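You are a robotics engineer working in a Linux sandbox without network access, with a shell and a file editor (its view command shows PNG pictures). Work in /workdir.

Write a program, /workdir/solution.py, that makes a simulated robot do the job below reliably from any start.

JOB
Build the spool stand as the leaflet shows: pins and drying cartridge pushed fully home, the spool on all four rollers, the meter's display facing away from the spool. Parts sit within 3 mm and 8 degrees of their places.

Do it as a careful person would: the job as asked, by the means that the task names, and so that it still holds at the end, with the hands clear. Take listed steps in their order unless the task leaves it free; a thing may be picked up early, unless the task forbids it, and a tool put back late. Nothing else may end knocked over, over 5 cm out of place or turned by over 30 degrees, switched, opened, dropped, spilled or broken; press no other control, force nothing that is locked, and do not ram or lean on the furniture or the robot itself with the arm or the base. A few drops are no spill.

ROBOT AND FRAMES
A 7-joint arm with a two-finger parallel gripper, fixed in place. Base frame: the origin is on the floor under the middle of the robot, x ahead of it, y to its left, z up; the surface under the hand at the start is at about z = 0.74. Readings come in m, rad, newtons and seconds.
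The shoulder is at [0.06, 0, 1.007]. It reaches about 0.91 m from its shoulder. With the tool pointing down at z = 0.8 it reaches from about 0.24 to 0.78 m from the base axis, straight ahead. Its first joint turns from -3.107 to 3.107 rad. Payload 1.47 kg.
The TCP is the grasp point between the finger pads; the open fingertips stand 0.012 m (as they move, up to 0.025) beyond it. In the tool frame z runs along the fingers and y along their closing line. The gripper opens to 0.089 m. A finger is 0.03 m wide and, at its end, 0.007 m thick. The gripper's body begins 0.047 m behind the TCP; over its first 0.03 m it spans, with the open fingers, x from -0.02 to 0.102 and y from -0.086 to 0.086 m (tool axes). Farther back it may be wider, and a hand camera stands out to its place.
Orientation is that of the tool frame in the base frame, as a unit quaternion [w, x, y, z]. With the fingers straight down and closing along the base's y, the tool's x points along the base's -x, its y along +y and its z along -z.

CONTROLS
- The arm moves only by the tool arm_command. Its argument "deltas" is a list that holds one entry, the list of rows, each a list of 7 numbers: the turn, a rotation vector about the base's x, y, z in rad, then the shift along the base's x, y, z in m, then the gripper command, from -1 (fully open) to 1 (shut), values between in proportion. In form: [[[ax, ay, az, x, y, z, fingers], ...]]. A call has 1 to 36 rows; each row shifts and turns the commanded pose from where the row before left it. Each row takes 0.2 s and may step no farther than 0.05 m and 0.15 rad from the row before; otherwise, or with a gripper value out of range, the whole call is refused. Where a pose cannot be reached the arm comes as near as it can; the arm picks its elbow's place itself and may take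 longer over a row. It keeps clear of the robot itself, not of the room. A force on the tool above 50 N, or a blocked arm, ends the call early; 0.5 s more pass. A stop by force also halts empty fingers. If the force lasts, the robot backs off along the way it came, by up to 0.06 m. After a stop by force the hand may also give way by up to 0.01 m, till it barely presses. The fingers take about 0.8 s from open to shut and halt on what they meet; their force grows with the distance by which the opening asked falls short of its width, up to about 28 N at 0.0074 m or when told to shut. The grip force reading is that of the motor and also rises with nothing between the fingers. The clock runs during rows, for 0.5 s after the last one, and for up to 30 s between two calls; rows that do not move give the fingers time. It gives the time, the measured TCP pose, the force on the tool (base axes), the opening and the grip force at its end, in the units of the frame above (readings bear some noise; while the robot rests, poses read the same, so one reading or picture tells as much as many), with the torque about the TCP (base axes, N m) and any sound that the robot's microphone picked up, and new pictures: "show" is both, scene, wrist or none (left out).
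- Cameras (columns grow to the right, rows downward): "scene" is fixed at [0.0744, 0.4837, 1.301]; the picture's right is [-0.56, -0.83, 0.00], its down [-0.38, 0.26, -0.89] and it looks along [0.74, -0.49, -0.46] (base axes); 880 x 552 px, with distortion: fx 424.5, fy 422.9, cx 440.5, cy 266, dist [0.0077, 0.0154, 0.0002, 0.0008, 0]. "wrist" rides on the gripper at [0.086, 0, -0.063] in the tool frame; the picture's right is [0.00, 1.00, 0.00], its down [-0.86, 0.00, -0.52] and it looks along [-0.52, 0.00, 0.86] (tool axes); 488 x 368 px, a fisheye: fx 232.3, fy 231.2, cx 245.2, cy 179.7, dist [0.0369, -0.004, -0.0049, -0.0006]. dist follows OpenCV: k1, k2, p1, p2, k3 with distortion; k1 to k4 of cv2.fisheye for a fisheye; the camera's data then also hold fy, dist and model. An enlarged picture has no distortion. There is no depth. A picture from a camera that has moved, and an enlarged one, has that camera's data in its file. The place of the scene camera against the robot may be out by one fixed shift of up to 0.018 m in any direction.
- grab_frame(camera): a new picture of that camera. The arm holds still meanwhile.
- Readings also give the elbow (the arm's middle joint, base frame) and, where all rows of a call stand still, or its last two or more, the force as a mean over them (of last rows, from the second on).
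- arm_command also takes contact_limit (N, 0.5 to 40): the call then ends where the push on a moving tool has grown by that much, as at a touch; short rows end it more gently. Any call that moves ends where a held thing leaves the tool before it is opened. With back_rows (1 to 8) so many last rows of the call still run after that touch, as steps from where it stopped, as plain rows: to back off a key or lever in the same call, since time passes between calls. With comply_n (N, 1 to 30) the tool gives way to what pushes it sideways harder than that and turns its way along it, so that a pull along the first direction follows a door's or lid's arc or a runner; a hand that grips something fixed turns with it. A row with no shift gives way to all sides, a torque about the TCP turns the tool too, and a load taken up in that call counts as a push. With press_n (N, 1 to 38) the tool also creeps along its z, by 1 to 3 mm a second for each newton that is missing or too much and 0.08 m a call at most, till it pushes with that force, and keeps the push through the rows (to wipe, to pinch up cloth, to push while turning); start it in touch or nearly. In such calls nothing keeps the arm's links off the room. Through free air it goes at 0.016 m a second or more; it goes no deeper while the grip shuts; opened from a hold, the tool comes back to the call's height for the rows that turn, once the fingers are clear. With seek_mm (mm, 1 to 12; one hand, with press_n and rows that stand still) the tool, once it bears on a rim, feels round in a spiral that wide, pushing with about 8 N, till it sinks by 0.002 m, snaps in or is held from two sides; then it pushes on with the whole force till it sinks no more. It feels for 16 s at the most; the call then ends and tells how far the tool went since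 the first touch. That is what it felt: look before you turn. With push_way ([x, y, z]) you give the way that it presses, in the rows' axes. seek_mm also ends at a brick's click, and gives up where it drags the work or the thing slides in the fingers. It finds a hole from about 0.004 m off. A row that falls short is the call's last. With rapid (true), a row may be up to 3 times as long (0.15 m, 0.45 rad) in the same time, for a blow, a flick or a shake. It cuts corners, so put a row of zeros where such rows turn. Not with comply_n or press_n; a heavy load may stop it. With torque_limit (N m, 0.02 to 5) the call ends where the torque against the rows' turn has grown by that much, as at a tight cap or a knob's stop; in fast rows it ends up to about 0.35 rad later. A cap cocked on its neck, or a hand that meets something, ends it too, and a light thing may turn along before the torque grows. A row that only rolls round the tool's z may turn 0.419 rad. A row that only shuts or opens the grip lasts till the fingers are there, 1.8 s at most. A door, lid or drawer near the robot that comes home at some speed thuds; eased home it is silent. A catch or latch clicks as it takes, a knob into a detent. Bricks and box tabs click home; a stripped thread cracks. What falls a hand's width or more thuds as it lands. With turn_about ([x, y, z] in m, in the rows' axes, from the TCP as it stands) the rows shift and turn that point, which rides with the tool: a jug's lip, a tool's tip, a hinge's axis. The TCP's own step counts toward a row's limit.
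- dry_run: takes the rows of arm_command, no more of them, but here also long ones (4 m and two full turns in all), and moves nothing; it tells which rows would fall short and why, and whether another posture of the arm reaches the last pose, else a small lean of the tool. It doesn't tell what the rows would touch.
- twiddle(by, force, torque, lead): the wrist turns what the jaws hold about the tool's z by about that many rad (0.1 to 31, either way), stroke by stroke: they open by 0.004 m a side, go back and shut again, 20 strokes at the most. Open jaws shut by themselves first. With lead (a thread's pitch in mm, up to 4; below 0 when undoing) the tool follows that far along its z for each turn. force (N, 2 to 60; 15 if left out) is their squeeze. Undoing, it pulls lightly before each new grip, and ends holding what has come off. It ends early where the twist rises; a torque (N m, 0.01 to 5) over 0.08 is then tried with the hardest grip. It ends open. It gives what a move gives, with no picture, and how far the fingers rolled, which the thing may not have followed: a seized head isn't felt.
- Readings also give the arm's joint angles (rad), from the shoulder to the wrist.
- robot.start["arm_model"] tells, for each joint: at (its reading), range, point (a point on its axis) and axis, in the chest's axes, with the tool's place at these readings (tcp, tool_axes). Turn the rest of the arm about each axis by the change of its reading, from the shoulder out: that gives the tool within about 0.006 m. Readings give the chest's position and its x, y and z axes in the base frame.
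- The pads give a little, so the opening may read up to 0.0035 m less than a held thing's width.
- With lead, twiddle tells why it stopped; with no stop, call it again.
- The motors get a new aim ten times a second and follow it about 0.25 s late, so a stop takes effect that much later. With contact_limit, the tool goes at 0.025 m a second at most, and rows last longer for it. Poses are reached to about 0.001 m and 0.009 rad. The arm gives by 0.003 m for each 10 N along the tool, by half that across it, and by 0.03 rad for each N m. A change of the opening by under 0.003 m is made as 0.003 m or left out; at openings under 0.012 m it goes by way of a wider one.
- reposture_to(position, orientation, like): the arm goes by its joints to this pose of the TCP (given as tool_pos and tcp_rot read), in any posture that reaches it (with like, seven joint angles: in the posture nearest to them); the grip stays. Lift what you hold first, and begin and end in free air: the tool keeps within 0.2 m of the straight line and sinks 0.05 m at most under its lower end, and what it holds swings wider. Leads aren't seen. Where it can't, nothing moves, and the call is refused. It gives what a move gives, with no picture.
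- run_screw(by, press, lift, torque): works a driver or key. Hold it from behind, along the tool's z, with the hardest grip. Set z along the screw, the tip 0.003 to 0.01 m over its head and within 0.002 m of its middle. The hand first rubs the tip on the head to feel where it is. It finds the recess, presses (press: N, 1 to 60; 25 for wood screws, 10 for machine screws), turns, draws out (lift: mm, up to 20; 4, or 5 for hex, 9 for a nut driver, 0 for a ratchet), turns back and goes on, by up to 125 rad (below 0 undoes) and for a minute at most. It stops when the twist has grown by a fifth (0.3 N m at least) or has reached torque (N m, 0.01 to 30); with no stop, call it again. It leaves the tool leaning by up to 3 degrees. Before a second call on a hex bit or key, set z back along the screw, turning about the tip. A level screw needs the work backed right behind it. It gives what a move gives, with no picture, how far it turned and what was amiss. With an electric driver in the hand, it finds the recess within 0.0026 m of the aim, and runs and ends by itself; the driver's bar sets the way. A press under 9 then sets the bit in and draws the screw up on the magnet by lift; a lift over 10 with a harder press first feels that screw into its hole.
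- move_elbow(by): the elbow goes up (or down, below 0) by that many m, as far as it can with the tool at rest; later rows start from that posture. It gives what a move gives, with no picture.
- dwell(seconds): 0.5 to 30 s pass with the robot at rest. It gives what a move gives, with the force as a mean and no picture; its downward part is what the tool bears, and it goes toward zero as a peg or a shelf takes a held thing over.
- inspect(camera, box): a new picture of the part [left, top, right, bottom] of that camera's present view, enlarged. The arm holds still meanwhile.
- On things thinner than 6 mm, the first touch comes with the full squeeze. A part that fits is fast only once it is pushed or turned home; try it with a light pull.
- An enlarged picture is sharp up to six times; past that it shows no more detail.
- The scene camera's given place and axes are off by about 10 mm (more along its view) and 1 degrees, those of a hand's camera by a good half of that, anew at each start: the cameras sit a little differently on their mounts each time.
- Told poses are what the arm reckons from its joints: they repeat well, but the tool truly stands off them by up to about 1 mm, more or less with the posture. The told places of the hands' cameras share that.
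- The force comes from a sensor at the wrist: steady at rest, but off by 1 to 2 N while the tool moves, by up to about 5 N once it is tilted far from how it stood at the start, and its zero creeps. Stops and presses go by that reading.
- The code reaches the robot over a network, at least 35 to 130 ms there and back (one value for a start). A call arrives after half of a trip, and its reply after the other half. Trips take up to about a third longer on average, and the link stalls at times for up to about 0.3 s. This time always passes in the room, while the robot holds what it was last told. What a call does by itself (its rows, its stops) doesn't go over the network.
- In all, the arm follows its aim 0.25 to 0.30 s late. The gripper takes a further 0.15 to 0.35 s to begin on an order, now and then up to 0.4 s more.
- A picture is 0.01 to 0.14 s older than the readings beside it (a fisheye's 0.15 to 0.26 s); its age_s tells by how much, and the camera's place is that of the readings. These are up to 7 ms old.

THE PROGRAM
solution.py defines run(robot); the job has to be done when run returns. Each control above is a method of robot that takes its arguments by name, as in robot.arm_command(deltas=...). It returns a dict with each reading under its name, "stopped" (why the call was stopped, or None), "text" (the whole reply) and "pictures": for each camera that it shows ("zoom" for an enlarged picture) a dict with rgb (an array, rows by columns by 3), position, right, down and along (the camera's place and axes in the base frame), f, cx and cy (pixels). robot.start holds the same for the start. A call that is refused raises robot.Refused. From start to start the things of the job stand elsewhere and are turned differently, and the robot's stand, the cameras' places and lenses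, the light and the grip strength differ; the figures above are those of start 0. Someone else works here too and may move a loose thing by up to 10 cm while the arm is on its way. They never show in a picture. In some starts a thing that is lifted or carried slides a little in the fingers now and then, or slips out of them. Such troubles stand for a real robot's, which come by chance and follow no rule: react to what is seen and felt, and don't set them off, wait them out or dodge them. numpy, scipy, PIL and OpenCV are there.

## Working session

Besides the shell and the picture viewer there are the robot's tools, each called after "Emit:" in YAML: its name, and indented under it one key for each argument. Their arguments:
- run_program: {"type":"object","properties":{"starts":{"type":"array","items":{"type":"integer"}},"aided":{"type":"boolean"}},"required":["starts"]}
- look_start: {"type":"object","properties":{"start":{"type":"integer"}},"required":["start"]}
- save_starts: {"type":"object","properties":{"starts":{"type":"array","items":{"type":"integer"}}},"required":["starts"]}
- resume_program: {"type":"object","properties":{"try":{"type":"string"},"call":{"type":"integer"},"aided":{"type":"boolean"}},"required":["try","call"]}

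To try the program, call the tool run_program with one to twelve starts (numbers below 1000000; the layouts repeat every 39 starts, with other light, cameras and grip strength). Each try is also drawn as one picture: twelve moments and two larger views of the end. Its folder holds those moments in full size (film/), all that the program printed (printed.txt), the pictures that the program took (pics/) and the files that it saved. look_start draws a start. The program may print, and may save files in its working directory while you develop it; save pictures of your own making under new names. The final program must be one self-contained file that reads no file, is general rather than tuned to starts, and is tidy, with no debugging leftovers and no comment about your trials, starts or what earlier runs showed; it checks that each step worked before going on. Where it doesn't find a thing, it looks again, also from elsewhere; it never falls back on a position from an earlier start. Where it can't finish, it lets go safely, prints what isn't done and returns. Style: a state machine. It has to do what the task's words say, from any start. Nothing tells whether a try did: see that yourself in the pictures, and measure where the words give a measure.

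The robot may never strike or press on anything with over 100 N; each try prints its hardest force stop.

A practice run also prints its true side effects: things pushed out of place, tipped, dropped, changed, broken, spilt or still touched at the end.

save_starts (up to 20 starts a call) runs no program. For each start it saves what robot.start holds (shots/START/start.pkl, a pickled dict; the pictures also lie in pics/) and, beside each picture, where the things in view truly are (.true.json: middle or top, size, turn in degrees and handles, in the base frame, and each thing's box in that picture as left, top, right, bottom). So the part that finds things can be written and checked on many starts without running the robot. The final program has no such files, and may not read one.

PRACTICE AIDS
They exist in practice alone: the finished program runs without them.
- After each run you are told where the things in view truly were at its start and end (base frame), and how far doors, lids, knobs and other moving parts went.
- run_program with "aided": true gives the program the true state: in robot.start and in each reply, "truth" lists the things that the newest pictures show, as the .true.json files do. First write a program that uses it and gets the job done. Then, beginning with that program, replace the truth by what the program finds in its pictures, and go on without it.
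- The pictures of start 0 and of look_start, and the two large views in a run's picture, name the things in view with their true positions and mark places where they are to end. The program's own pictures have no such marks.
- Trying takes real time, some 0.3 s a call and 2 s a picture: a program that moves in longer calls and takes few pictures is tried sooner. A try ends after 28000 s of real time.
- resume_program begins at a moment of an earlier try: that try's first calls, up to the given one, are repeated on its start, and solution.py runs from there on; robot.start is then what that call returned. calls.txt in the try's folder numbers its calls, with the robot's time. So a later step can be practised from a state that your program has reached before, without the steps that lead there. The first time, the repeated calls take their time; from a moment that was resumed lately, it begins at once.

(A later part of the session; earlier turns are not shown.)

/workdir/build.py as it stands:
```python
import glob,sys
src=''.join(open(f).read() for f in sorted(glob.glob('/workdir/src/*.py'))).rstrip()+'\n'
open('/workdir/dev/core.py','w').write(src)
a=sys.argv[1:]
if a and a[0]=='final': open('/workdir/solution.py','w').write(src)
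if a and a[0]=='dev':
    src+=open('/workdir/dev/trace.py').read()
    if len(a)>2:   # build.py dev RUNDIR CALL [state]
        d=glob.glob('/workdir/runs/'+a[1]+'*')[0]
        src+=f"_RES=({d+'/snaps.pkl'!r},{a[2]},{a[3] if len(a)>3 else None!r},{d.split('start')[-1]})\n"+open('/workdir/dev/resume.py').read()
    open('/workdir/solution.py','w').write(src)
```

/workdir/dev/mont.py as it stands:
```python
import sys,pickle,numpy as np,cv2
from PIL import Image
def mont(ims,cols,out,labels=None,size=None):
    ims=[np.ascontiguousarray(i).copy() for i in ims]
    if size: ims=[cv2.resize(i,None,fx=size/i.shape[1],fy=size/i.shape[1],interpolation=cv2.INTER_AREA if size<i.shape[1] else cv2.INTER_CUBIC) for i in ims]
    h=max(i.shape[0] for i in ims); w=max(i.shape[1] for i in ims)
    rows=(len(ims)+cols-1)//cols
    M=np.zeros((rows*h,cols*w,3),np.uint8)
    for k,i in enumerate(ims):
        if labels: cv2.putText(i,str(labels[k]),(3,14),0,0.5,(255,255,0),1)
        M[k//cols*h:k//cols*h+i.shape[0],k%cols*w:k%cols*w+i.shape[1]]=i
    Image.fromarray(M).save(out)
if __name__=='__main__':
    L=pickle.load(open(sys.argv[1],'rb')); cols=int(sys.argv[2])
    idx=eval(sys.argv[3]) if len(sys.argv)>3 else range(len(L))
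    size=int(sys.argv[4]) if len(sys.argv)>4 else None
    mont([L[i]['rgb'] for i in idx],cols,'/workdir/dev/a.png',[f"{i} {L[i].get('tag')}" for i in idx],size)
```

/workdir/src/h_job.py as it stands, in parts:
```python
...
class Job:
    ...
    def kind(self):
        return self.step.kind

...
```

```bash
cd /workdir && cat src/e_parts.py src/f_world.py src/g_eyes.py
```

```text
# ---------------------------------------------------------------- the parts and the leaflet's steps

Grip = namedtuple("Grip", "T width cost")
Rest = namedtuple("Rest", "rotation height period")
Step = namedtuple("Step", "name kind seat")
UPRIGHT, ON_END, ON_FACE = np.eye(3), turn(Y * math.pi / 2), turn(X * math.pi / 2)
LEANS = (0, 15, 30, 45)
BOTH_WAYS = (0, -15, 15, -30, 30, -45, 45)


def grips(point, forward, width, leans, beyond, room=99, cost=0.0):
    """Ways to hold a part at a point, in its own axes (mm, degrees).

    The fingers come down leaning towards forward, end beyond the point, and stay within room of it on that side.
    """
    found = []
    for lean in np.radians(leans):
        s, c = math.sin(lean), math.cos(lean)
        approach, across = forward * s - Z * c, forward * c + Z * s
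        depth = min(beyond, (room - 3 * c) / s) if s > 0 else beyond
        back = max(0, 16 - (room - depth * s) / c)
        place = (np.array(point) + approach * depth - across * back) * MM - approach * tip_depth(width * MM)
        found += [Grip(pose(np.c_[x, np.cross(approach, x), approach], place), width * MM, cost)
                  for x in (across, -across)]
    return found


class Kind:
    """What is known of a sort of part. Round parts lie along their x axis; lengths are given in mm."""

    def __init__(self, name, shape, tones, areas, rests, grips, entry, is_round=False, reversible=False,
                 pushed=False, stand=None):
        self.name, self.shape, self.tones, self.areas, self.rests, self.grips = name, shape, tones, areas, rests, grips
        self.entry, self.is_round, self.pushed = entry * MM, is_round, pushed
        rolls = np.radians(np.arange(0, 360, 10)) if is_round else [0]
        self.twins = [level((0, 0, 0), yaw) @ pose(turn(X * roll))
                      for yaw in ([0, math.pi] if reversible else [0]) for roll in rolls]
        self.stand = stand and Shape([(PLAIN, box(*stand))], step=2)

    def like(self, T, other):
        """Of the poses that look the same as T, the one nearest to the other."""
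        T = min((T @ twin for twin in self.twins), key=lambda twin: -np.trace(twin[:3, :3].T @ other[:3, :3]))
        return pose(swing(other[:3, 0], T[:3, 0]) @ other[:3, :3], T[:3, 3]) if self.is_round else T


ROLLER = Kind("roller", roller_shape(), [ORANGE], (90, 1100), [Rest(UPRIGHT, 21, 180), Rest(ON_END, 7, 1)],
              grips((0, 0, 0), X, 30, LEANS, 8) + grips((0, 0, 0), X, 30, (30, 45, 60), 8, 4.8, 1),
              entry=23.5, is_round=True, reversible=True, stand=((-9.5, 9.5), (-10.5, 10.5), (-24, -9)))
PIN = Kind("pin", pin_shape(), [YELLOW], (60, 500), [Rest(UPRIGHT, 23.5, 360), Rest(turn(Y * 0.13), 7, 360)],
           grips((-12.5, 0, 0), X, 16, LEANS, 6, 4.5),
           entry=25, is_round=True, pushed=True, stand=((-16, 14), (-4.5, 4.5), (-24, -4)))
GUIDE = Kind("guide", guide_shape(), [GREEN], (120, 2000),
             [Rest(UPRIGHT, 41, 180), Rest(ON_FACE, 6, 360), Rest(ON_END, 10, 360)],
             grips((0, 0, 26), X, 12, LEANS, 14) + grips((0, 0, 18), X, 12, (45, 60), 8, 8, 1)
             + grips((0, 0, 2), Y, 18, (45, 60), 8, 4.8, 1),
             entry=12, reversible=True, stand=((-12, 12), (-9, 9), (-42, -29)))
METER = Kind("meter", meter_shape(), [BLACK], (200, 1700),
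             [Rest(UPRIGHT, 16, 180), Rest(ON_FACE, 7, 360), Rest(ON_END, 16, 360), Rest(ON_FACE @ ON_FACE, 16, 180)],
             grips((0, 0, 6), X, 14, (0, -15, 15), 8) + grips((0, 0, 8), X, 14, BOTH_WAYS[3:], 3, cost=0.3)
             + grips((0, 0, 6), Y, 32, BOTH_WAYS[:5], 7, cost=0.5)
             + grips((0, 0, 10), Y, 32, (45, 60), 6, 5.8, 1) + grips((0, 0, 10), -Y, 32, (45, 60), 6, 5.8, 1),
             entry=8)
SPOOL = Kind("spool", spool_shape(), [RED, BLACK], (3500, 26000), [Rest(UPRIGHT, 85, 180), Rest(ON_END, 22, 1)],
             grips((0, 0, 48), Y, 44, [0], 18),
             entry=8, is_round=True, reversible=True, stand=((-40, 40), (-50, 50), (-88, -57)))
CARTRIDGE = Kind("cartridge", cartridge_shape(), [WHITE], (700, 5000),
                 [Rest(UPRIGHT, 34, 360), Rest(ON_END, 29.5, 1)],
                 grips((-21.5, 0, 0), X, 22, LEANS + (60,), 8, 6),
                 entry=40, is_round=True, pushed=True, stand=((-22, 32), (-27, 27), (-36, -20)))
KINDS = [SPOOL, CARTRIDGE, ROLLER, PIN, GUIDE, METER]


def seat(x, y, z, yaw=0.0):
    return level(np.array([x, y, z]) * MM, yaw)


FORKS = [(side, y) for y in FORK_ROWS for side in (-1, 1)]
HUB_Y = sum(FORK_ROWS) / 2
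HUB_Z = AXLE_Z + math.sqrt(82.5 ** 2 - (FORK_ROWS[1] - HUB_Y) ** 2)
STEPS = [*(Step(f"roller {n + 1}", ROLLER, seat(side * FORK_X, y, AXLE_Z - 0.7)) for n, (side, y) in enumerate(FORKS)),
         *(Step(f"pin {n + 1}", PIN, seat(side * (FORK_OUTSIDE - 6), y, AXLE_Z, math.pi * (side > 0)))
           for n, (side, y) in enumerate(FORKS)),
         Step("guide", GUIDE, seat(*GUIDE_SOCKET, PLATE_Z + 37)),
         Step("meter", METER, seat(*METER_SOCKET, PLATE_Z + 16)),
         Step("spool", SPOOL, seat(0, HUB_Y, HUB_Z)),
         Step("cartridge", CARTRIDGE, seat(11.4, HUB_Y, HUB_Z, math.pi))]


# ---------------------------------------------------------------- the work place and ways through it

FAR = 0.02
STAND_OFF = 0.05
JAW_ROOM = 0.012


class Thing:
    """A loose part, and the holder that it was found in, if any."""

    def __init__(self, kind, T):
        self.kind, self.T = kind, T
        self.stand = None


def backed(T, distance):
    """A tool pose drawn back along the fingers."""
    return moved(T, -distance * T[:3, 2])


def lean_cost(T):
    lean = angle(T[:3, 2], -Z)
    return (lean / 0.55) ** 2 if lean < 1.2 else math.inf


def gap_between(shape, T, solids):
    """The least distance, up to FAR, from a shape to the table and to some solids."""
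    least = min(FAR, apply(T, shape.hull)[:, 2].min() - TABLE)
    for other, place in solids:
        there = inv(place) @ T
        if least > 0 and norm(apply(there, shape.middle) - other.middle) < shape.radius + other.radius + FAR:
            for a, b, b_in_a in ((other, shape, there), (shape, other, inv(there))):
                points = apply(b_in_a, b.sparse)
                points = points[((points > a.hull.min(0) - FAR) & (points < a.hull.max(0) + FAR)).all(1)]
                least = a.gaps(points, FAR).min(initial=least) if len(points) else least
    return least


class World:
    """Where things are believed to be, and where the hand can go among them."""

    def __init__(self, chain):
        self.chain = chain
        self.base = self.leaflet = self.table = None
        self.loose, self.stands = [], []
        self.seated = {}

    def built(self, without=None):
        """The base and the parts on it, as shapes with their poses."""
        parts = [(step.kind.shape, self.base @ self.seated[step.name]) for step in STEPS
                 if step.name in self.seated and step is not without]
        return [] if self.base is None else [(BASE, self.base)] + parts

    def solids(self):
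        leaflet = [] if self.leaflet is None else [(LEAFLET, self.leaflet)]
        return leaflet + self.built() + self.stands + [(thing.kind.shape, thing.T) for thing in self.loose]

    def add(self, thing):
        self.loose.append(thing)
        raised = apply(thing.T, thing.kind.shape.hull)[:, 2].min() > TABLE + 3 * MM
        if thing.kind.stand and raised and abs(thing.T[2, 0]) < 0.1 and not self.over_base(thing.T[:3, 3]):
            thing.stand = (thing.kind.stand, level(thing.T[:3, 3], heading(thing.T[:3, 0])))
            self.stands.append(thing.stand)

    def forget(self, thing):
        self.loose.remove(thing)
        self.stands = [stand for stand in self.stands if stand is not thing.stand]

    def over_base(self, point):
        return (abs(apply(inv(self.base), point)[:2]) < [0.06, 0.1]).all()

    def over_table(self, point, margin=0.0):
        return cv2.pointPolygonTest(self.table, (float(point[0]), float(point[1])), True) > margin

    def goal(self, step):
        """Where a step's part belongs; the cartridge goes by where the spool really sits."""
        if step.kind is CARTRIDGE and "spool" in self.seated:
            return self.base @ self.seated["spool"] @ inv(STEPS[-2].seat) @ step.seat
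        return self.base @ step.seat

    def gaps(self, T, opening, solids):
        hand = hand_shapes(round(opening / MM))
        return gap_between(hand.fingers, T, solids), gap_between(hand.bulk, T, solids)

    def strain(self, T, opening, back):
        """The cost of working at a tool pose that is come to from a little way back; infinite if it can't be."""
        if apply(T, hand_shapes(round(opening / MM)).fingers.hull)[:, 2].min() < TABLE + 0.5 * MM:
            return math.inf
        postures = [self.chain.solve(near) for near in (T, moved(T, back), moved(T, Z * 0.05))]
        if any(joints is None for joints in postures):
            return math.inf
        solids = self.solids()
        fingers, bulk = np.min([self.gaps(moved(T, back * t), opening, solids) for t in (0, 0.5, 1)], axis=0)
        if fingers < 0.5 * MM or bulk < 3 * MM:
            return math.inf
        return 0.3 * (postures[0][6] / 3) ** 4 + 0.6 * (1 - bulk / FAR) ** 2 + 0.5 * max(0, 1.0 - postures[0][3])

    def cheapest(self, poses, opening, back=lambda T: -STAND_OFF * T[:3, 2], limit=math.inf):
        """Of some tool poses, the best one to work at and its cost; no pose if all cost more than the limit."""
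        best = None
        for T in sorted(poses, key=lean_cost):
            if lean_cost(T) >= limit:
                break
            cost = lean_cost(T) + self.strain(T, opening, back(T))
            if cost < limit:
                best, limit = T, cost
        return best, (math.inf if best is None else limit)

    def placing(self, kind, goal, held, width, limit=math.inf):
        """The best tool pose that brings a part, held so in the hand, to a goal."""
        way = goal[:3, 0] if kind.pushed else -Z
        return self.cheapest([goal @ twin @ inv(held) for twin in kind.twins], width + JAW_ROOM,
                             lambda T: -way * (kind.entry + 0.005), limit)

    def grasping(self, thing, goal):
        """The best grip that both takes a part and brings it to a goal, its tool pose, and the cost."""
        kind, best, limit = thing.kind, (None, None), math.inf
        upright = kind.like(thing.T, level((0, 0, 0), heading(thing.T[:3, 0])))
        for grip in sorted(kind.grips, key=lambda grip: grip.cost):
            T, taking = self.cheapest([upright @ twin @ grip.T for twin in kind.twins], grip.width + JAW_ROOM,
                                      limit=limit - grip.cost)
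            if T is not None:
                cost = grip.cost + taking + self.placing(kind, goal, inv(grip.T), grip.width, limit - grip.cost - taking)[1]
                if cost < limit:
                    best, limit = (grip, T), cost
        return *best, limit

    def route(self, start, roll, goal, opening, load):
        """Poses that lead up, across and down to a goal, as low as is clear; roll is the last joint's angle."""
        joints, solids = self.chain.solve(goal), self.solids()
        if joints is None:
            return None
        spin = wrap(self.chain.bearing(goal[:3, 3]) - self.chain.bearing(start[:3, 3])) - (joints[6] - roll)
        D = goal[:3, :3] @ start[:3, :3].T
        spin += wrap(math.atan2(D[1, 0] - D[0, 1], D[0, 0] + D[1, 1]) - spin)
        rest = turn_of(start[:3, :3].T @ turn(-Z * spin) @ goal[:3, :3])

        def clear(T, margin):
            carried = FAR if load is None or margin == 0 else gap_between(load[0], T @ load[1], solids)
            return min(carried, *self.gaps(T, opening, solids)) > margin

        for height in np.arange(max(start[2, 3], goal[2, 3]), max(start[2, 3], goal[2, 3], 1.12) + 0.01, 0.025):
            for pull in (0, 0.04, 0.1):
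                a, b = (np.r_[T[:2, 3] - pull * unit(T[:2, 3]), height] for T in (start, goal))
                count = 1 + int(max(norm(b - a) / 0.035, (abs(spin) + norm(rest)) / 0.135))
                across = []
                for t in np.linspace(0, 1, count + 1):
                    place = a + t * (b - a)
                    place[:2] *= max(1.0, min(0.32, norm(a[:2]), norm(b[:2])) / norm(place[:2]))
                    across.append(pose(turn(Z * spin * t) @ start[:3, :3] @ turn(rest * t), place))
                legs = [nudged(p, change(p, q) * t) for p, q in ((start, across[0]), (across[-1], goal))
                        for t in (0.25, 0.5, 0.75)]
                if (self.chain.solve(across[-1]) is not None and self.chain.within_reach(across[0])
                        and all(clear(T, 0.015) for T in across) and all(clear(T, 0) for T in legs)):
                    return across + [goal]
        return None


# ---------------------------------------------------------------- looking

GOOD_FIT = 0.85
CELL = 0.01


class Eyes:
    """Takes pictures with the hand's camera."""

    def __init__(self, arm):
        self.arm = arm
        picture = arm.robot.start["pictures"]["wrist"]
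        self.lens = Lens(picture)
        self.gain = table_gain(picture["rgb"], np.ones(3, np.float32))
        self.mount_error = np.eye(4)

    def view(self, picture):
        self.gain = table_gain(picture["rgb"], self.gain)
        return View(picture, self.gain, self.mount_error, self.arm.opening)

    def frame(self):
        return self.view(self.arm.robot.grab_frame(camera="wrist")["pictures"]["wrist"])

    def zoom(self, point, radius):
        there = apply(inv(self.arm.tool @ MOUNT @ self.mount_error), point)
        half = np.clip(self.lens.focal[0] * math.atan(radius / norm(there)), 24, self.lens.size[1] / 2 - 1)
        middle = np.clip(self.lens.project(there), half, self.lens.size - half)
        window = [int(v) for v in (*(middle - half), *(middle + half))]
        return self.view(self.arm.robot.inspect(camera="wrist", box=window)["pictures"]["zoom"])

    def calibrate(self, fits):
        """Finds how the camera sits on its mount from views of the base, which lies flat; gives the base's pose."""
        seen = [(fit.views[0].told, inv(fit.views[0].camera) @ fit.T) for fit in fits]

        def misses(x):
            base = level((*x[6:8], TABLE), x[8])
            each = [change(told @ twist(x[:6]) @ there, base) / np.repeat([0.0005, 0.003], 3) for told, there in seen]
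            return np.r_[np.ravel(each), x[:6] / np.repeat([0.008, 0.015], 3)]

        first = fits[0].T
        found = least_squares(misses, np.r_[np.zeros(6), first[:2, 3], heading(first[:3, 0])], loss="soft_l1")
        if abs(misses(found.x)).max() > 6:
            return None
        self.mount_error = twist(found.x[:6])
        return level((*found.x[6:8], TABLE), found.x[8])


def viewpoint(point, yaw, tilt, distance):
    """The tool pose that aims the camera at a point from the side of yaw, the fingers tilted away from the robot."""
    rotation = turn(unit(np.cross(point, Z)) * tilt) @ hand_down(yaw)
    return pose(rotation, point - rotation @ (MOUNT[:3, 3] + distance * MOUNT[:3, 2]))


def display_light(view, T):
    """How much lighter than its frame the display is, on the side of the meter that faces the camera."""
    side = np.sign(apply(inv(T), view.eye)[1])
    display = [(x, 7.3 * side, z) for x in np.linspace(-10, 10, 15) for z in np.linspace(0, 10, 8)]
    frame = [(x, 7 * side, z) for x in np.linspace(-12, 12, 15) for z in (-5, -4)]
    grey = [sample(view.rgb, view.project(apply(T, np.array(p) * MM))[None]).mean(2) for p in (display, frame)]
    return side, (np.percentile(grey[0], 75) + 5) / (np.median(grey[1]) + 5)


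def blobs(view, tones, height):
    """Patches of some colours: where each would be at a height over the table, and its area in square mm."""
    mask = (np.max([view.tone(tone) for tone in tones], axis=0) > 0.5).astype(np.uint8)
    if WHITE in tones or len(tones) > 1:
        mask = cv2.morphologyEx(mask, cv2.MORPH_CLOSE, np.ones((3, 3), np.uint8))
    _, _, stats, middles = cv2.connectedComponentsWithStats(mask)
    found = []
    for pixels, middle in zip(stats[1:, cv2.CC_STAT_AREA], middles[1:]):
        if pixels >= 8:
            point = view.on_level(middle, TABLE + height * MM)
            if norm(point[:2]) < 1.1:
                found.append((point, pixels / (view.scale(point) * MM) ** 2))
    return found


def chart(views, tone, points):
    """How much each point has a colour, as a mean over the views that show it."""
    shown = np.array([view.shows(points) for view in views])
    shares = [sample(view.tone(tone), view.project(points).reshape(-1, 10, 2)).ravel() for view in views]
    return (shown * shares).sum(0) / np.maximum(shown.sum(0), 1)


def map_table(views):
    """The table top's outline, and the pose of the leaflet that stands on it if one is seen."""
    steps = np.arange(-110, 110) * CELL
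    points = np.stack([*np.meshgrid(steps, steps), np.full((len(steps),) * 2, TABLE)], -1)
    mat, paper = (chart(views, tone, points.reshape(-1, 3)).reshape(points.shape[:2]).astype(np.float32)
                  for tone in (MAT, WHITE))
    top = cv2.morphologyEx((mat > 0.5).astype(np.uint8), cv2.MORPH_OPEN, np.ones((3, 3), np.uint8))
    count, labels, stats, _ = cv2.connectedComponentsWithStats(top)
    if count < 2:
        return None, None
    top = labels == 1 + stats[1:, cv2.CC_STAT_AREA].argmax()
    outline = cv2.convexHull(points[top][:, :2].astype(np.float32))
    edge = points[(cv2.dilate(top.astype(np.uint8), np.ones((5, 5))) > 0) & (cv2.dilate(paper, np.ones((5, 5))) > 0.6)]
    along = np.linspace(-0.2, 0.2, 15)
    marks = [(paper - mat, [(x, 0.012) for x in along]), (mat - paper, [(x, -0.012) for x in along]),
             (mat - paper, [(x, y) for x in (-0.25, -0.23, 0.23, 0.25) for y in (0, 0.01)])]
    best, leaflet = 1.5, None
    for yaw in np.radians(np.arange(0, 360, 2)):
        R = turn(Z * yaw)
        spots = edge[edge @ R[:, 1] > 0.6 * norm(edge[:, :2], axis=1)]
        if len(spots):
            score = sum(sample(image, (spots[:, None, :2] + np.array(offsets) @ R[:2, :2].T - steps[0]) / CELL).mean(1)
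                        for image, offsets in marks)
            if score.max() > best:
                best, leaflet = score.max(), pose(R, spots[score.argmax()])
    return outline, leaflet


def flat(T):
    return level((*T[:2, 3], TABLE), heading(T[:3, 0]))


def find_base(views, others):
    patches = [(area, point, view) for view in views for point, area in blobs(view, [BLUE], 15) if area > 8000]
    if not patches:
        return None
    _, point, view = max(patches, key=lambda patch: patch[0])
    guesses = fan(level((*point[:2], TABLE)), 180, 6)
    fit = best_fit([view], BASE, guesses, spread([30, 30, 4], [0.5, 0.5, 5]), 0.04, others, keep=6)
    return flat(fit.T) if fit.score > 0.6 else None


def doubt(kind, T, shift, turns, axes=np.eye(3)):
    """The covariance of a part's pose; a round part is not let roll, as that can't be seen."""
    covariance = spread(shift, turns, axes)
    if kind.is_round:
        keep = np.eye(6)
        keep[3:, 3:] -= 0.999 * np.outer(T[:3, 0], T[:3, 0])
        covariance = keep @ covariance @ keep
    return covariance


def identify(view, kind, point, others):
    """The best fit of a part near a point, in any of the ways that it can rest."""
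    fits = []
    for rest in kind.rests:
        place = view.on_level(view.project(point), TABLE + rest.height * MM)
        for yaw in np.radians(np.arange(0, rest.period, 12)):
            T = pose(turn(Z * yaw) @ rest.rotation, place)
            fits.append(Fit([view], kind.shape, T, doubt(kind, T, [20, 20, 6], [3, 3, 10]), others))
    fits = sorted((fit.slide(0.012 + 0.35 * kind.shape.radius) for fit in fits), key=lambda fit: -fit.match)
    return max((fit.polish((4, 3)).polish() for fit in fits[:8]), key=lambda fit: fit.score)
```

```bash
cd /workdir && cat src/h_job.py dev/trace.py dev/resume.py dev/ims.py dev/t6.py
```

```text
# ---------------------------------------------------------------- the job

HOVER = 0.025
PECKS = (0, 0.5, -0.5, 1.0, -1.0, 0.25, -0.25, 1.5, -1.5)


class Job:
    """A state machine: each state is a method that returns the next one."""

    def __init__(self, robot):
        self.arm = Arm(robot)
        self.eyes = Eyes(self.arm)
        self.world = World(self.arm.chain)
        self.step = self.thing = self.grip = self.target = self.held = None
        self.tries = Counter()

    def run(self):
        state = self.locate
        while state:
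            state = state()

    def again(self, what, most):
        """Counts an attempt at something within the present step; tells whether it is still allowed."""
        key = (what, self.step and self.step.name)
        self.tries[key] += 1
        return self.tries[key] <= most

    @property
    def kind(self):
        return self.step.kind

    @property
    def way(self):
        """The direction in which the present part goes into its seat."""
        return self.world.goal(self.step)[:3, 0] if self.kind.pushed else -Z

    # ------------------------------------------------------------ moving and looking

    def travel(self, goal):
        arm = self.arm
        load = None if self.held is None else (self.kind.shape, self.held)
        path = None if goal is None else self.world.route(arm.aim, arm.joints[6], goal, arm.opening, load)
        if path is None or not arm.move(*path[:-1]):
            return False
        if abs(arm.joints[2]) > 0.5:
            arm.raise_elbow()
        if max(apart(arm.tool, path[-2])) > 0.03:
            arm.aim = arm.tool
            return False
        return apart(arm.aim, goal)[0] < MM or arm.move(goal, contact_limit=8)

    def face(self, point, distance, yaws=(0, -1, 1, -2, 2), suits=lambda eye: True):
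        """Aims the camera at a point, from a side (yaws count from straight out) with a free line of sight."""
        solids = [(shape, T) for shape, T in self.world.solids() if shape is LEAFLET or shape is SPOOL.shape]
        poses = []
        for T in (viewpoint(point, heading(point) + yaw, tilt, distance) for yaw in yaws for tilt in (0, 0.26, 0.52, 0.78)):
            eye = apply(T, MOUNT[:3, 3])
            hidden = (shape.crosses(apply(inv(at), [point]), apply(inv(at), eye), 0.3, 0.02)[0] for shape, at in solids)
            if suits(eye) and not any(hidden):
                poses.append(T)
        return self.travel(self.world.cheapest(poses, self.arm.opening, lambda T: np.zeros(3))[0])

    def overviews(self, middle, turns):
        """Pictures of the table from high up, round about a point."""
        views = []
        radius = norm(middle[:2])
        outward = math.atan((radius - max(0.47, radius - 0.14)) / 0.46)
        for yaw in heading(middle) + np.array(turns):
            point = np.array([radius * math.cos(yaw), radius * math.sin(yaw), TABLE])
            if self.travel(viewpoint(point, yaw, 0.54 + outward, 0.46 / math.cos(outward))):
                views.append(self.eyes.frame())
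        return views

    def carried(self, view):
        return [] if self.held is None else [(self.kind.shape, view.tool @ self.held)]

    def sight_base(self, view, reach=0.008):
        """Brings the base's pose up to date from a picture, if it is still about where it was."""
        world = self.world
        fit = best_fit([view], BASE, fan(flat(world.base), 2, 2), spread([5, 5, 0.7], [0.15, 0.15, 1.5]), reach,
                       world.built()[1:] + self.carried(view), keep=2)
        if fit.score > GOOD_FIT:
            world.base = fit.T
        return fit.score > GOOD_FIT

    def sight_part(self, view, kind, T, others, shift=4, turns=2, reach=0.006):
        """A part's pose from a picture, if it is about where it is expected; else None."""
        fit = best_fit([view], kind.shape, [T], doubt(kind, T, shift, turns), reach, others)
        return kind.like(fit.T, T) if fit.score > GOOD_FIT else None

    def sight_held(self, view):
        """Brings the held part's pose in the hand up to date from a picture; it may have slid between the pads."""
        kind, T, axes = self.kind, view.tool @ self.held, view.tool[:3, :3]
        for swung, reach in ((0, 0.004), (48, 0.02)):
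            covariance = doubt(kind, T, [4, 0.5, 4], [1.5, 5, 1.5], axes)
            fit = best_fit([view], kind.shape, fan(T, swung, 8, axes[:, 1]), covariance, reach, self.world.built())
            if fit.score > GOOD_FIT + 0.15 * (swung == 0):
                self.held = inv(view.tool) @ kind.like(fit.T, T)
                return True
        return False

    def sight_seat(self, view):
        """Brings up to date what the present part is fitted to: the base, or for the cartridge the spool."""
        if self.kind is not CARTRIDGE:
            return self.sight_base(view)
        world = self.world
        T = self.sight_part(view, SPOOL, world.base @ world.seated["spool"], self.carried(view))
        if T is not None:
            world.seated["spool"] = inv(world.base) @ T
        return T is not None

    def seat_view(self, margin):
        part = self.arm.tool @ self.held if self.held is not None else self.world.goal(self.step)
        ends = part[:3, 3], self.world.goal(self.step)[:3, 3]
        return self.eyes.zoom(np.mean(ends, axis=0), self.kind.shape.radius + margin + norm(ends[1] - ends[0]) / 2)

    def holding(self):
        return abs(self.arm.opening - self.grip.width) < 0.005

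    def tool_short_of_seat(self, distance):
        goal = self.kind.like(self.world.goal(self.step), self.arm.aim @ self.held)
        return moved(goal @ inv(self.held), -self.way * distance)

    def way_left(self):
        """How far the held part still is from its seat, along its way in."""
        return (self.world.goal(self.step)[:3, 3] - apply(self.arm.tool, self.held[:3, 3])) @ self.way

    # ------------------------------------------------------------ states: finding things

    def locate(self):
        """Rises into the working posture and looks for the base."""
        arm, world = self.arm, self.world
        views = [View(p, table_gain(p["rgb"], self.eyes.gain)) for p in arm.robot.start["pictures"].values()]
        patches = [(area, *point) for view in views for point, area in blobs(view, [BLUE], 15) if area > 3000]
        middle = np.array(max(patches)[1:]) if patches else arm.tool[:3, 3]
        middle = np.r_[unit(middle[:2]) * np.clip(norm(middle[:2]), 0.45, 0.7), TABLE]
        high = viewpoint(np.r_[unit(middle[:2]) * 0.47, TABLE], heading(middle), 0.54, 0.46)
        arm.reposture(high, arm.chain.solve(high))
        for yaw in (0, -0.6, 0.6, -1.2, 1.2):
            world.base = find_base(self.overviews(middle, [yaw]), [])
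            if world.base is not None:
                return self.calibrate
        return self.give_up

    def calibrate(self):
        """Views the base from several sides to learn how the camera sits on the hand."""
        world, fits = self.world, []
        for yaw in (-2, -0.7, 0.7, 2):
            middle = world.base[:3, 3] + Z * 0.02
            if self.face(middle, 0.3, [yaw]):
                fit = best_fit([self.eyes.zoom(middle, 0.14)], BASE, fan(world.base, 4, 2), spread(12, [1, 1, 3]), 0.03)
                fits += [fit] if fit.score > GOOD_FIT else []
        base = self.eyes.calibrate(fits) if len(fits) >= 3 else None
        if base is None:
            return self.locate if self.again("calibrate", 3) else self.give_up
        world.base = base
        return self.survey

    def survey(self):
        """Looks over the whole table: finds the base again, and every part that is still to be fitted."""
        world = self.world
        if not self.again("survey", 8):
            return self.give_up
        wide = self.tries["survey", self.step and self.step.name] > 2
        views = self.overviews(world.base[:3, 3], (0.9, 0.45, 0, -0.45, -0.9) if wide else (0.5, 0, -0.5))
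        table, leaflet = map_table(views) if views else (None, None)
        base = find_base(views, self.carried(views[0])) if views else None
        if table is None or base is None:
            return self.survey
        world.table, world.leaflet = table, world.leaflet if leaflet is None else leaflet
        if apart(base, world.base)[0] > 0.004 or apart(base, world.base)[1] > 0.04:
            world.base = base
        for kind in KINDS:
            self.take_stock(kind, views)
        return self.choose if self.held is None else self.carry

    def take_stock(self, kind, views):
        """Forgets the parts of a kind that are gone from their places, and looks closely at new ones."""
        world = self.world
        screens = [] if world.leaflet is None else [(LEAFLET, world.leaflet)]
        spots = [(point, view) for view in views for point, area in blobs(view, kind.tones, kind.rests[0].height)
                 if kind.areas[0] < area < kind.areas[1] and world.over_table(point, -0.02)
                 and view.shows(point[None], screens + self.carried(view))[0]]
        near = 0.008 + 0.5 * kind.shape.radius
        for thing in [thing for thing in world.loose if thing.kind is kind]:
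            if not any(norm((point - thing.T[:3, 3])[:2]) < near for point, _ in spots):
                world.forget(thing)
        wanted = sum(step.kind is kind and step.name not in world.seated for step in STEPS)
        wanted -= self.held is not None and self.kind is kind
        tried, close = [], None
        for point, view in sorted(spots, key=lambda spot: (-sum(norm(p - spot[0]) < near for p, _ in spots),
                                                           norm(spot[0] - spot[1].eye))):
            parts = world.built()[1:] + [(thing.kind.shape, thing.T) for thing in world.loose]
            if sum(thing.kind is kind for thing in world.loose) >= wanted or len(tried) > wanted + 3:
                break
            if any(norm(point - p) < near for p in tried) or not view.shows(point[None], parts)[0]:
                continue
            tried.append(point)
            if self.face(point, 0.24 + kind.shape.radius):
                close = self.eyes.zoom(point, 0.025 + 1.3 * kind.shape.radius)
                fit = identify(close, kind, point, world.built() + self.carried(close))
                if fit.score > GOOD_FIT and (T := self.read_display(fit.T) if kind is METER else fit.T) is not None:
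                    world.add(Thing(kind, T))

    def read_display(self, T):
        """The meter's pose with its display on the right side, seen by a look at one of its faces."""
        point = T[:3, 3]
        if not self.face(point, 0.22, np.arange(-2.8, 2.9, 0.4), lambda eye: abs(unit(eye - point) @ T[:3, 1]) > 0.48):
            return None
        view = self.eyes.zoom(point, 0.04)
        T = self.sight_part(view, METER, T, self.world.built(), turns=4, reach=0.01)
        if T is None:
            return None
        side, light = display_light(view, T)
        return T if (side < 0) == (light > 1.5) else T @ level((0, 0, 0), math.pi)

    # ------------------------------------------------------------ states: taking a part

    def choose(self):
        """Takes up the leaflet's next step, and picks the part and the grip for it."""
        world = self.world
        self.step = next((step for step in STEPS if step.name not in world.seated), None)
        if self.step is None:
            return self.park
        goal = world.goal(self.step)
        plans = [(*world.grasping(thing, goal), thing) for thing in world.loose if thing.kind is self.kind]
        if not plans or min(plan[2] for plan in plans) == math.inf:
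            return self.survey
        self.grip, self.target, _, self.thing = min(plans, key=lambda plan: plan[2] + apart(plan[3].T, goal)[0])
        return self.reach

    def reach(self):
        """Goes to just short of the part and looks at it again."""
        arm, thing = self.arm, self.thing
        arm.set_opening(self.grip.width + JAW_ROOM)
        if not self.again("reach", 10):
            return self.give_up
        if self.travel(backed(self.target, STAND_OFF)):
            view = self.eyes.zoom(thing.T[:3, 3], 0.012 + 1.2 * thing.kind.shape.radius)
            covariance = doubt(thing.kind, thing.T, [8, 8, 2], [2, 2, 4])
            fit = best_fit([view], thing.kind.shape, fan(thing.T, 8, 4), covariance, 0.012, self.world.built())
            if fit.score > GOOD_FIT:
                T = thing.kind.like(fit.T, thing.T)
                distance, turned = apart(T, thing.T)
                self.target, thing.T = T @ inv(thing.T) @ self.target, T
                return self.grasp if distance < 0.005 and turned < 0.08 else self.choose
        self.world.forget(thing)
        return self.survey

    def grasp(self):
        """Closes on the part and lifts it out."""
        arm, thing = self.arm, self.thing
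        arm.move(backed(self.target, STAND_OFF - 0.005), self.target, step=0.015, contact_limit=4)
        if apart(arm.tool, self.target)[0] < 0.003:
            arm.set_opening(0)
            if self.holding():
                self.held = inv(self.target) @ thing.T
                self.world.loose.remove(thing)
                arm.shift(Z * 0.04, step=0.01)
                return self.carry
            arm.set_opening(self.grip.width + JAW_ROOM)
        arm.move(backed(arm.aim, STAND_OFF), step=0.015)
        self.world.forget(thing)
        return self.survey

    def lost(self):
        """The part has left the fingers: looks for it."""
        print(f"The {self.kind.name} slipped out of the fingers.")
        self.held = None
        self.arm.set_opening(WIDEST)
        self.arm.shift(Z * 0.03)
        return self.survey

    # ------------------------------------------------------------ states: fitting a part

    def carry(self):
        """Brings the part over its seat and looks at both."""
        kind, world = self.kind, self.world
        if not self.holding():
            return self.lost
        if not self.again("carry", 10):
            return self.give_up
        home = world.placing(kind, world.goal(self.step), self.held, self.grip.width)[0]
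        if home is None:
            return self.set_down
        if not self.travel(moved(home, Z * HOVER - self.way * (kind.entry + 0.008 * kind.pushed))) or not self.holding():
            return self.carry
        view = self.seat_view(0.05)
        if not self.sight_held(view):
            return self.set_down if self.holding() else self.lost
        return self.align if self.sight_seat(view) else self.survey

    def align(self):
        """Holds the part just before its seat and measures both once more."""
        self.arm.move(self.tool_short_of_seat(self.kind.entry + 0.005), step=0.015, contact_limit=5)
        if not self.holding():
            return self.lost
        view = self.seat_view(0.02)
        if self.sight_held(view) and self.sight_seat(view):
            return self.slide_in if self.kind.pushed else self.lower_in
        self.arm.shift(Z * HOVER)
        return self.carry

    def lower_in(self):
        """Lowers the part into its seat; where it stops on the rim, tries a little to the side."""
        arm, kind = self.arm, self.kind
        for peck in PECKS:
            aside = self.world.base[:3, 0] * peck * MM
            arm.move(moved(self.tool_short_of_seat(kind.entry + 0.003), aside), step=0.01)
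            for force in (4, 10, 20):
                arm.move(moved(self.tool_short_of_seat(-0.002 - force * 0.0003), aside), step=0.005, contact_limit=force)
                if not 0.0015 < self.way_left() < kind.entry - 0.002:
                    break
            if not self.holding():
                return self.lost
            if self.way_left() < 0.002:
                view = self.seat_view(0.02)
                self.sight_seat(view)
                if not self.sight_held(view) or self.way_left() < 0.002:
                    return self.release
            if peck < 0:
                break
        arm.move(self.tool_short_of_seat(kind.entry + HOVER), step=0.015)
        return self.carry

    def slide_in(self):
        """Pushes the part in from the side in stages, watching that what takes it is not pushed away."""
        arm, kind = self.arm, self.kind
        arm.move(self.tool_short_of_seat(kind.entry + 0.002))
        left = kind.entry
        for stage in (kind.entry - 0.011, 0.003, -0.0005, -0.001):
            arm.move(self.tool_short_of_seat(stage), step=0.004, contact_limit=6)
            if not self.holding():
                return self.lost
            view = self.seat_view(0.02)
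            self.sight_seat(view)
            self.sight_held(view)
            left = self.way_left()
            if left < 0.0005 or left > stage + 0.004:
                break
        if left < kind.entry / 2:
            return self.release
        arm.move(moved(arm.aim, -self.way * (kind.entry - left + 0.008)), step=0.005)
        arm.shift(Z * HOVER)
        return self.carry

    def release(self):
        arm = self.arm
        arm.set_opening(self.grip.width + JAW_ROOM)
        self.held = None
        arm.move(backed(arm.aim, 0.015), backed(arm.aim, STAND_OFF), step=0.015)
        return self.check

    def check(self):
        """Looks whether the part sits where it belongs."""
        world, kind = self.world, self.kind
        world.seated[self.step.name] = inv(world.base) @ world.goal(self.step)
        view = self.seat_view(0.02)
        self.sight_seat(view)
        goal = world.goal(self.step)
        T = self.sight_part(view, kind, goal, world.built(self.step))
        del world.seated[self.step.name]
        if T is None:
            return self.survey
        distance, turned = apart(T, goal)
        if distance < 0.002 and turned < 0.09:
            world.seated[self.step.name] = inv(world.base) @ T
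            print(f"Fitted: {self.step.name}, {distance / MM:.1f} mm and {math.degrees(turned):.1f} degrees off.")
        else:
            world.add(Thing(kind, T))
        return self.choose

    def set_down(self):
        return self.give_up

    # ------------------------------------------------------------ states: ending

    def park(self):
        self.arm.shift(Z * 0.08)
        missing = [step.name for step in STEPS if step.name not in self.world.seated]
        print("Not done: " + ", ".join(missing) + "." if missing else "The spool stand is built.")

    def give_up(self):
        return self.park


def run(robot):
    Job(robot).run()


# ================= development trace =================
import pickle as _pk, time as _tm, sys as _sys, traceback as _tb
np.set_printoptions(suppress=True,precision=3,linewidth=170)
_F=[None]; _IMS=[]
def _log(*a):
    if _F[0] is None: _F[0]=open('trace.txt','w')
    print(*a,file=_F[0],flush=True)
def _show(T): return f"{np.round(T[:3,3]*1e3,1)} {np.round(Rotation.from_matrix(T[:3,:3]).as_euler('xyz',True),1)}"
_NAMES={id(BASE):'base',**{id(k.shape):k.name for k in KINDS}}
def _note(f,tag):
    v=f.views[0]; im=np.clip(v.rgb,0,255).astype(np.uint8); o=Outline(v,f.shape,f.T,f.others)
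    for u,a,b in zip(o.pixels,o.rim,o.outer):
        cv2.circle(im,tuple(np.round(u*16).astype(int).tolist()),12,(255,0,255) if b else (255,255,0) if a else (0,255,255),-1,cv2.LINE_AA,4)
    n=_NAMES[id(f.shape)]; _IMS.append((f"{n} {f.score:.2f}",cv2.imencode('.jpg',im)[1]))
    _log(f"   #{len(_IMS)-1} {tag} {n}",_show(f.T),'d',np.round(change(f.guess,f.T)*1e3,1),'m%.2f s%.2f c%.2f seen%.2f = %.2f'%(f.match,f.sharp,f.colour,f.seen,f.score))
    return f
_bf,_id,_send,_dl,_mt,_view=best_fit,identify,Arm.send,display_light,map_table,Eyes.view
def best_fit(*a,**k): return _note(_bf(*a,**k),_sys._getframe(1).f_code.co_name)
def identify(*a,**k): return _note(_id(*a,**k),'identify')
def display_light(*a):
    r=_dl(*a); _log('   display',r); return r
def map_table(views):
    r=_mt(views); _log('   leaflet',None if r[1] is None else _show(r[1]))
    for v in views: _IMS.append(('frame',cv2.imencode('.jpg',np.clip(v.rgb,0,255).astype(np.uint8))[1]))
    return r
def _s(self,steps,**k):
    ok=_send(self,steps,**k); R=self.reading; e=change(self.aim,self.tool)*1e3
    extra=[l for l in R['text'].split('\n') if l.split(':')[0] not in('time','tool_pos','tcp_rot','force','mean force','moment','opening','grip_force','joint angles','elbow','chest position','chest axes',"joints allow a turn about the tool's z of",'truth') and 'as much as was asked' not in l]
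    _log('  c%d t%.0f'%(_N[0],R['time']),len(steps),np.round(self.tool[:3,3]*1e3,1),'e',np.round(e[:3],1),'%.0f'%norm(e[3:]),'F',R['force'],'w%.1f'%(R['opening']*1e3),'q3 %.1f q7 %.1f'%(self.joints[2],self.joints[6]),'' if ok else 'STOP',*extra)
    return ok
Arm.send=_s
_N=[0]
class _Count:
    def __init__(s,r): s._r=r
    def __getattr__(s,n):
        f=getattr(s._r,n)
        if n in('start','Refused'): return f
        def g(**k):
            _N[0]+=1; return f(**k)
        return g
def run(robot):
    job=Job(_Count(robot)); state=job.locate; snaps={}; t0=_tm.time()
    try:
        if '_resume' in globals(): state=_resume(job)
        while state:
            _log(f"== {state.__name__} {job.step and job.step.name} c{_N[0]} cpu{_tm.process_time():.0f} real{_tm.time()-t0:.0f}"+(f" held {_show(job.held)}" if job.held is not None else ''))
            w=job.world
            if job.thing is None or state.__name__ not in('reach','grasp'):
                snaps[_N[0]]=dict(state=state.__name__,step=job.step and job.step.name,mount=job.eyes.mount_error,gain=job.eyes.gain,lens=job.eyes.lens.__dict__,chain=job.arm.chain.__dict__,aim=job.arm.aim,fingers=job.arm.fingers,base=w.base,leaflet=w.leaflet,table=w.table,
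                    loose=[(t.kind.name,t.T) for t in w.loose],stands=[([k.name for k in KINDS if k.stand is s][0],T) for s,T in w.stands],seated=dict(w.seated),held=job.held,grip=job.grip and tuple(job.grip))
            state=state()
    finally:
        _pk.dump(_IMS,open('ims.pkl','wb')); _pk.dump(snaps,open('snaps.pkl','wb'))
def _resume(job):
    S=_pk.load(open(_RES[0],'rb'))[_RES[1]]; w=job.world; K={k.name:k for k in KINDS}; _N[0]=_RES[1]
    job.step=next((s for s in STEPS if s.name==S['step']),None); job.eyes.mount_error=S['mount']; job.eyes.gain=S['gain']; job.arm.aim=S['aim']; job.arm.fingers=S['fingers']
    w.base,w.leaflet,w.table,w.seated=S['base'],S['leaflet'],S['table'],S['seated']; w.loose=[Thing(K[n],T) for n,T in S['loose']]; w.stands=[(K[n].stand,T) for n,T in S['stands']]
    job.held=S['held']; job.grip=S['grip'] and Grip(*S['grip'])
    return getattr(job,_RES[2] or S['state'])
_run=run
def run(robot):
    S0=_pk.load(open('/workdir/shots/%d/start.pkl'%(_RES[3]%39),'rb')); S=_pk.load(open(_RES[0],'rb'))[_RES[1]]
    robot.start.setdefault('arm_model',S0['arm_model']); robot.start['pictures']={**S0['pictures'],**(robot.start.get('pictures') or {})}
    _run(robot)
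import sys,pickle,glob,cv2
sys.path.insert(0,'/workdir/dev')
from mont import mont
d=sorted(glob.glob('/workdir/runs/*'))[-1] if sys.argv[1]=='-' else glob.glob('/workdir/runs/%s*'%sys.argv[1])[0]
L=pickle.load(open(d+'/ims.pkl','rb')); cols=int(sys.argv[2])
idx=eval(sys.argv[3]) if len(sys.argv)>3 and sys.argv[3]!='-' else range(len(L))
mont([cv2.imdecode(L[i][1],1) for i in idx],cols,'/workdir/dev/a.png',[f"{i} {L[i][0]}" for i in idx],int(sys.argv[4]) if len(sys.argv)>4 else 300)
from viz import *
import pickle,time
np.set_printoptions(suppress=True,precision=3,linewidth=170)
NAME={'roller':'orange roller','pin':'yellow axle pin','guide':'green filament guide','meter':'damp meter','spool':'small red spool','cartridge':'white drying cartridge'}
for s in (0,4,9,36):
    L=pickle.load(open(f'../runs/015_start{s}/log.pkl','rb')); V=[View(p,table_gain(p['rgb'],1),opening=.0888) for p in L]
    t=time.time(); tab,leaf=map_table(V); b=find_base(V,[]); print(s,'leaf',None if leaf is None else show(leaf),'base',show(b),'%.1fs'%(time.time()-t))
    w=World(None); w.table=tab
    for k in KINDS:
        tr=[np.array(t['centre']) for p in L for t in p['truth'] if t['name']==NAME[k.name]]
        sp=[(p,a) for v in V for p,a in blobs(v,k.tones,k.rests[0].height) if w.over_table(p,-.02) and v.shows(p[None],[(LEAFLET,leaf)])[0]]
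        d=lambda p:min(norm((p-q)[:2]) for q in tr); near=.008+.5*k.shape.radius
        print('  ',k.name,k.areas,'true',sorted(int(a) for p,a in sp if d(p)<near),'false',[(int(p[0]*1e3),int(p[1]*1e3),int(a)) for p,a in sp if d(p)>=near and k.areas[0]<a<k.areas[1]][:8])
```

```bash
cd /workdir && python3 - <<'E'
import re
p='src/h_job.py'; s=open(p).read()
s=s.replace("near = 0.008 + 0.5 * kind.shape.radius","near = 0.01 + 0.6 * kind.shape.radius")
open(p,'w').write(s)
E
python3 build.py dev && python3 -c "import solution"
```

```text
(no output)
```

Emit:
run_program:
  starts: [0]

```text
start 0: the program ran to its end; ended at 582 s after 404 calls; force stops 0; side effects: ss post is still touched; picture: runs/016_start0/film.png
truly, at the start (base frame, m): roller stand base middle [0.468, -0.073, 0.766], turned -93.0 degrees; orange roller middle [0.33, 0.058, 0.764], turned 1.0 degrees; yellow axle pin middle [0.329, 0.127, 0.764], turned 91.0 degrees; orange roller middle [0.386, 0.058, 0.764], turned 1.0 degrees; yellow axle pin middle [0.385, 0.127, 0.764], turned 91.0 degrees; orange roller middle [0.331, -0.196, 0.764], turned 2.0 degrees; yellow axle pin middle [0.333, -0.265, 0.764], turned 92.0 degrees; orange roller middle [0.387, -0.194, 0.764], turned 2.0 degrees; yellow axle pin middle [0.389, -0.263, 0.764], turned 92.0 degrees; small red spool middle [0.6, 0.188, 0.828], turned -91.0 degrees; white drying cartridge middle [0.505, -0.227, 0.776], turned 73.0 degrees; green filament guide middle [0.441, -0.385, 0.782], turned -79.0 degrees; damp meter middle [0.6, -0.402, 0.756], turned -148.0 degrees; roller holder middle [0.358, 0.098, 0.751], turned -89.0 degrees; cartridge rest middle [0.506, -0.223, 0.748], turned -107.0 degrees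; spool chock middle [0.6, 0.188, 0.756], turned -88.0 degrees
truly, at the end (base frame, m): roller stand base middle [0.476, -0.068, 0.766], turned -90.0 degrees; orange roller middle [0.541, -0.049, 0.783], turned 180.0 degrees; yellow axle pin middle [0.541, -0.042, 0.784], turned 0.0 degrees; orange roller middle [0.461, -0.048, 0.783], turned -1.0 degrees; yellow axle pin middle [0.461, -0.041, 0.784], turned 180.0 degrees; orange roller middle [0.541, -0.089, 0.783], turned 0.0 degrees; yellow axle pin middle [0.541, -0.096, 0.784], turned 0.0 degrees; orange roller middle [0.461, -0.088, 0.783], turned 0.0 degrees; yellow axle pin middle [0.461, -0.095, 0.784], turned 0.0 degrees; small red spool middle [0.6, 0.188, 0.828], turned -91.0 degrees; white drying cartridge middle [0.505, -0.227, 0.776], turned 73.0 degrees; green filament guide middle [0.4, -0.038, 0.907], turned -90.0 degrees; roller holder middle [0.358, 0.098, 0.751], turned -89.0 degrees; roller holder middle [0.361, -0.235, 0.751], turned -88.0 degrees; cartridge rest middle [0.506, -0.223, 0.748], turned -107.0 degrees; spool chock middle [0.6, 0.188, 0.756], turned -88.0 degrees
Fitted: roller 1, 0.9 mm and 0.2 degrees off.
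Fitted: roller 2, 0.5 mm and 0.2 degrees off.
Fitted: roller 3, 0.8 mm and 0.2 degrees off.
Fitted: roller 4, 0.8 mm and 0.2 degrees off.
Fitted: pin 1, 1.0 mm and 0.3 degrees off.
Fitted: pin 2, 1.1 mm and 0.3 degrees off.
Fitted: pin 3, 1.2 mm and 0.4 degrees off.
Fitted: pin 4, 1.1 mm and 0.2 degrees off.
Not done: guide, meter, spool, cartridge.
```

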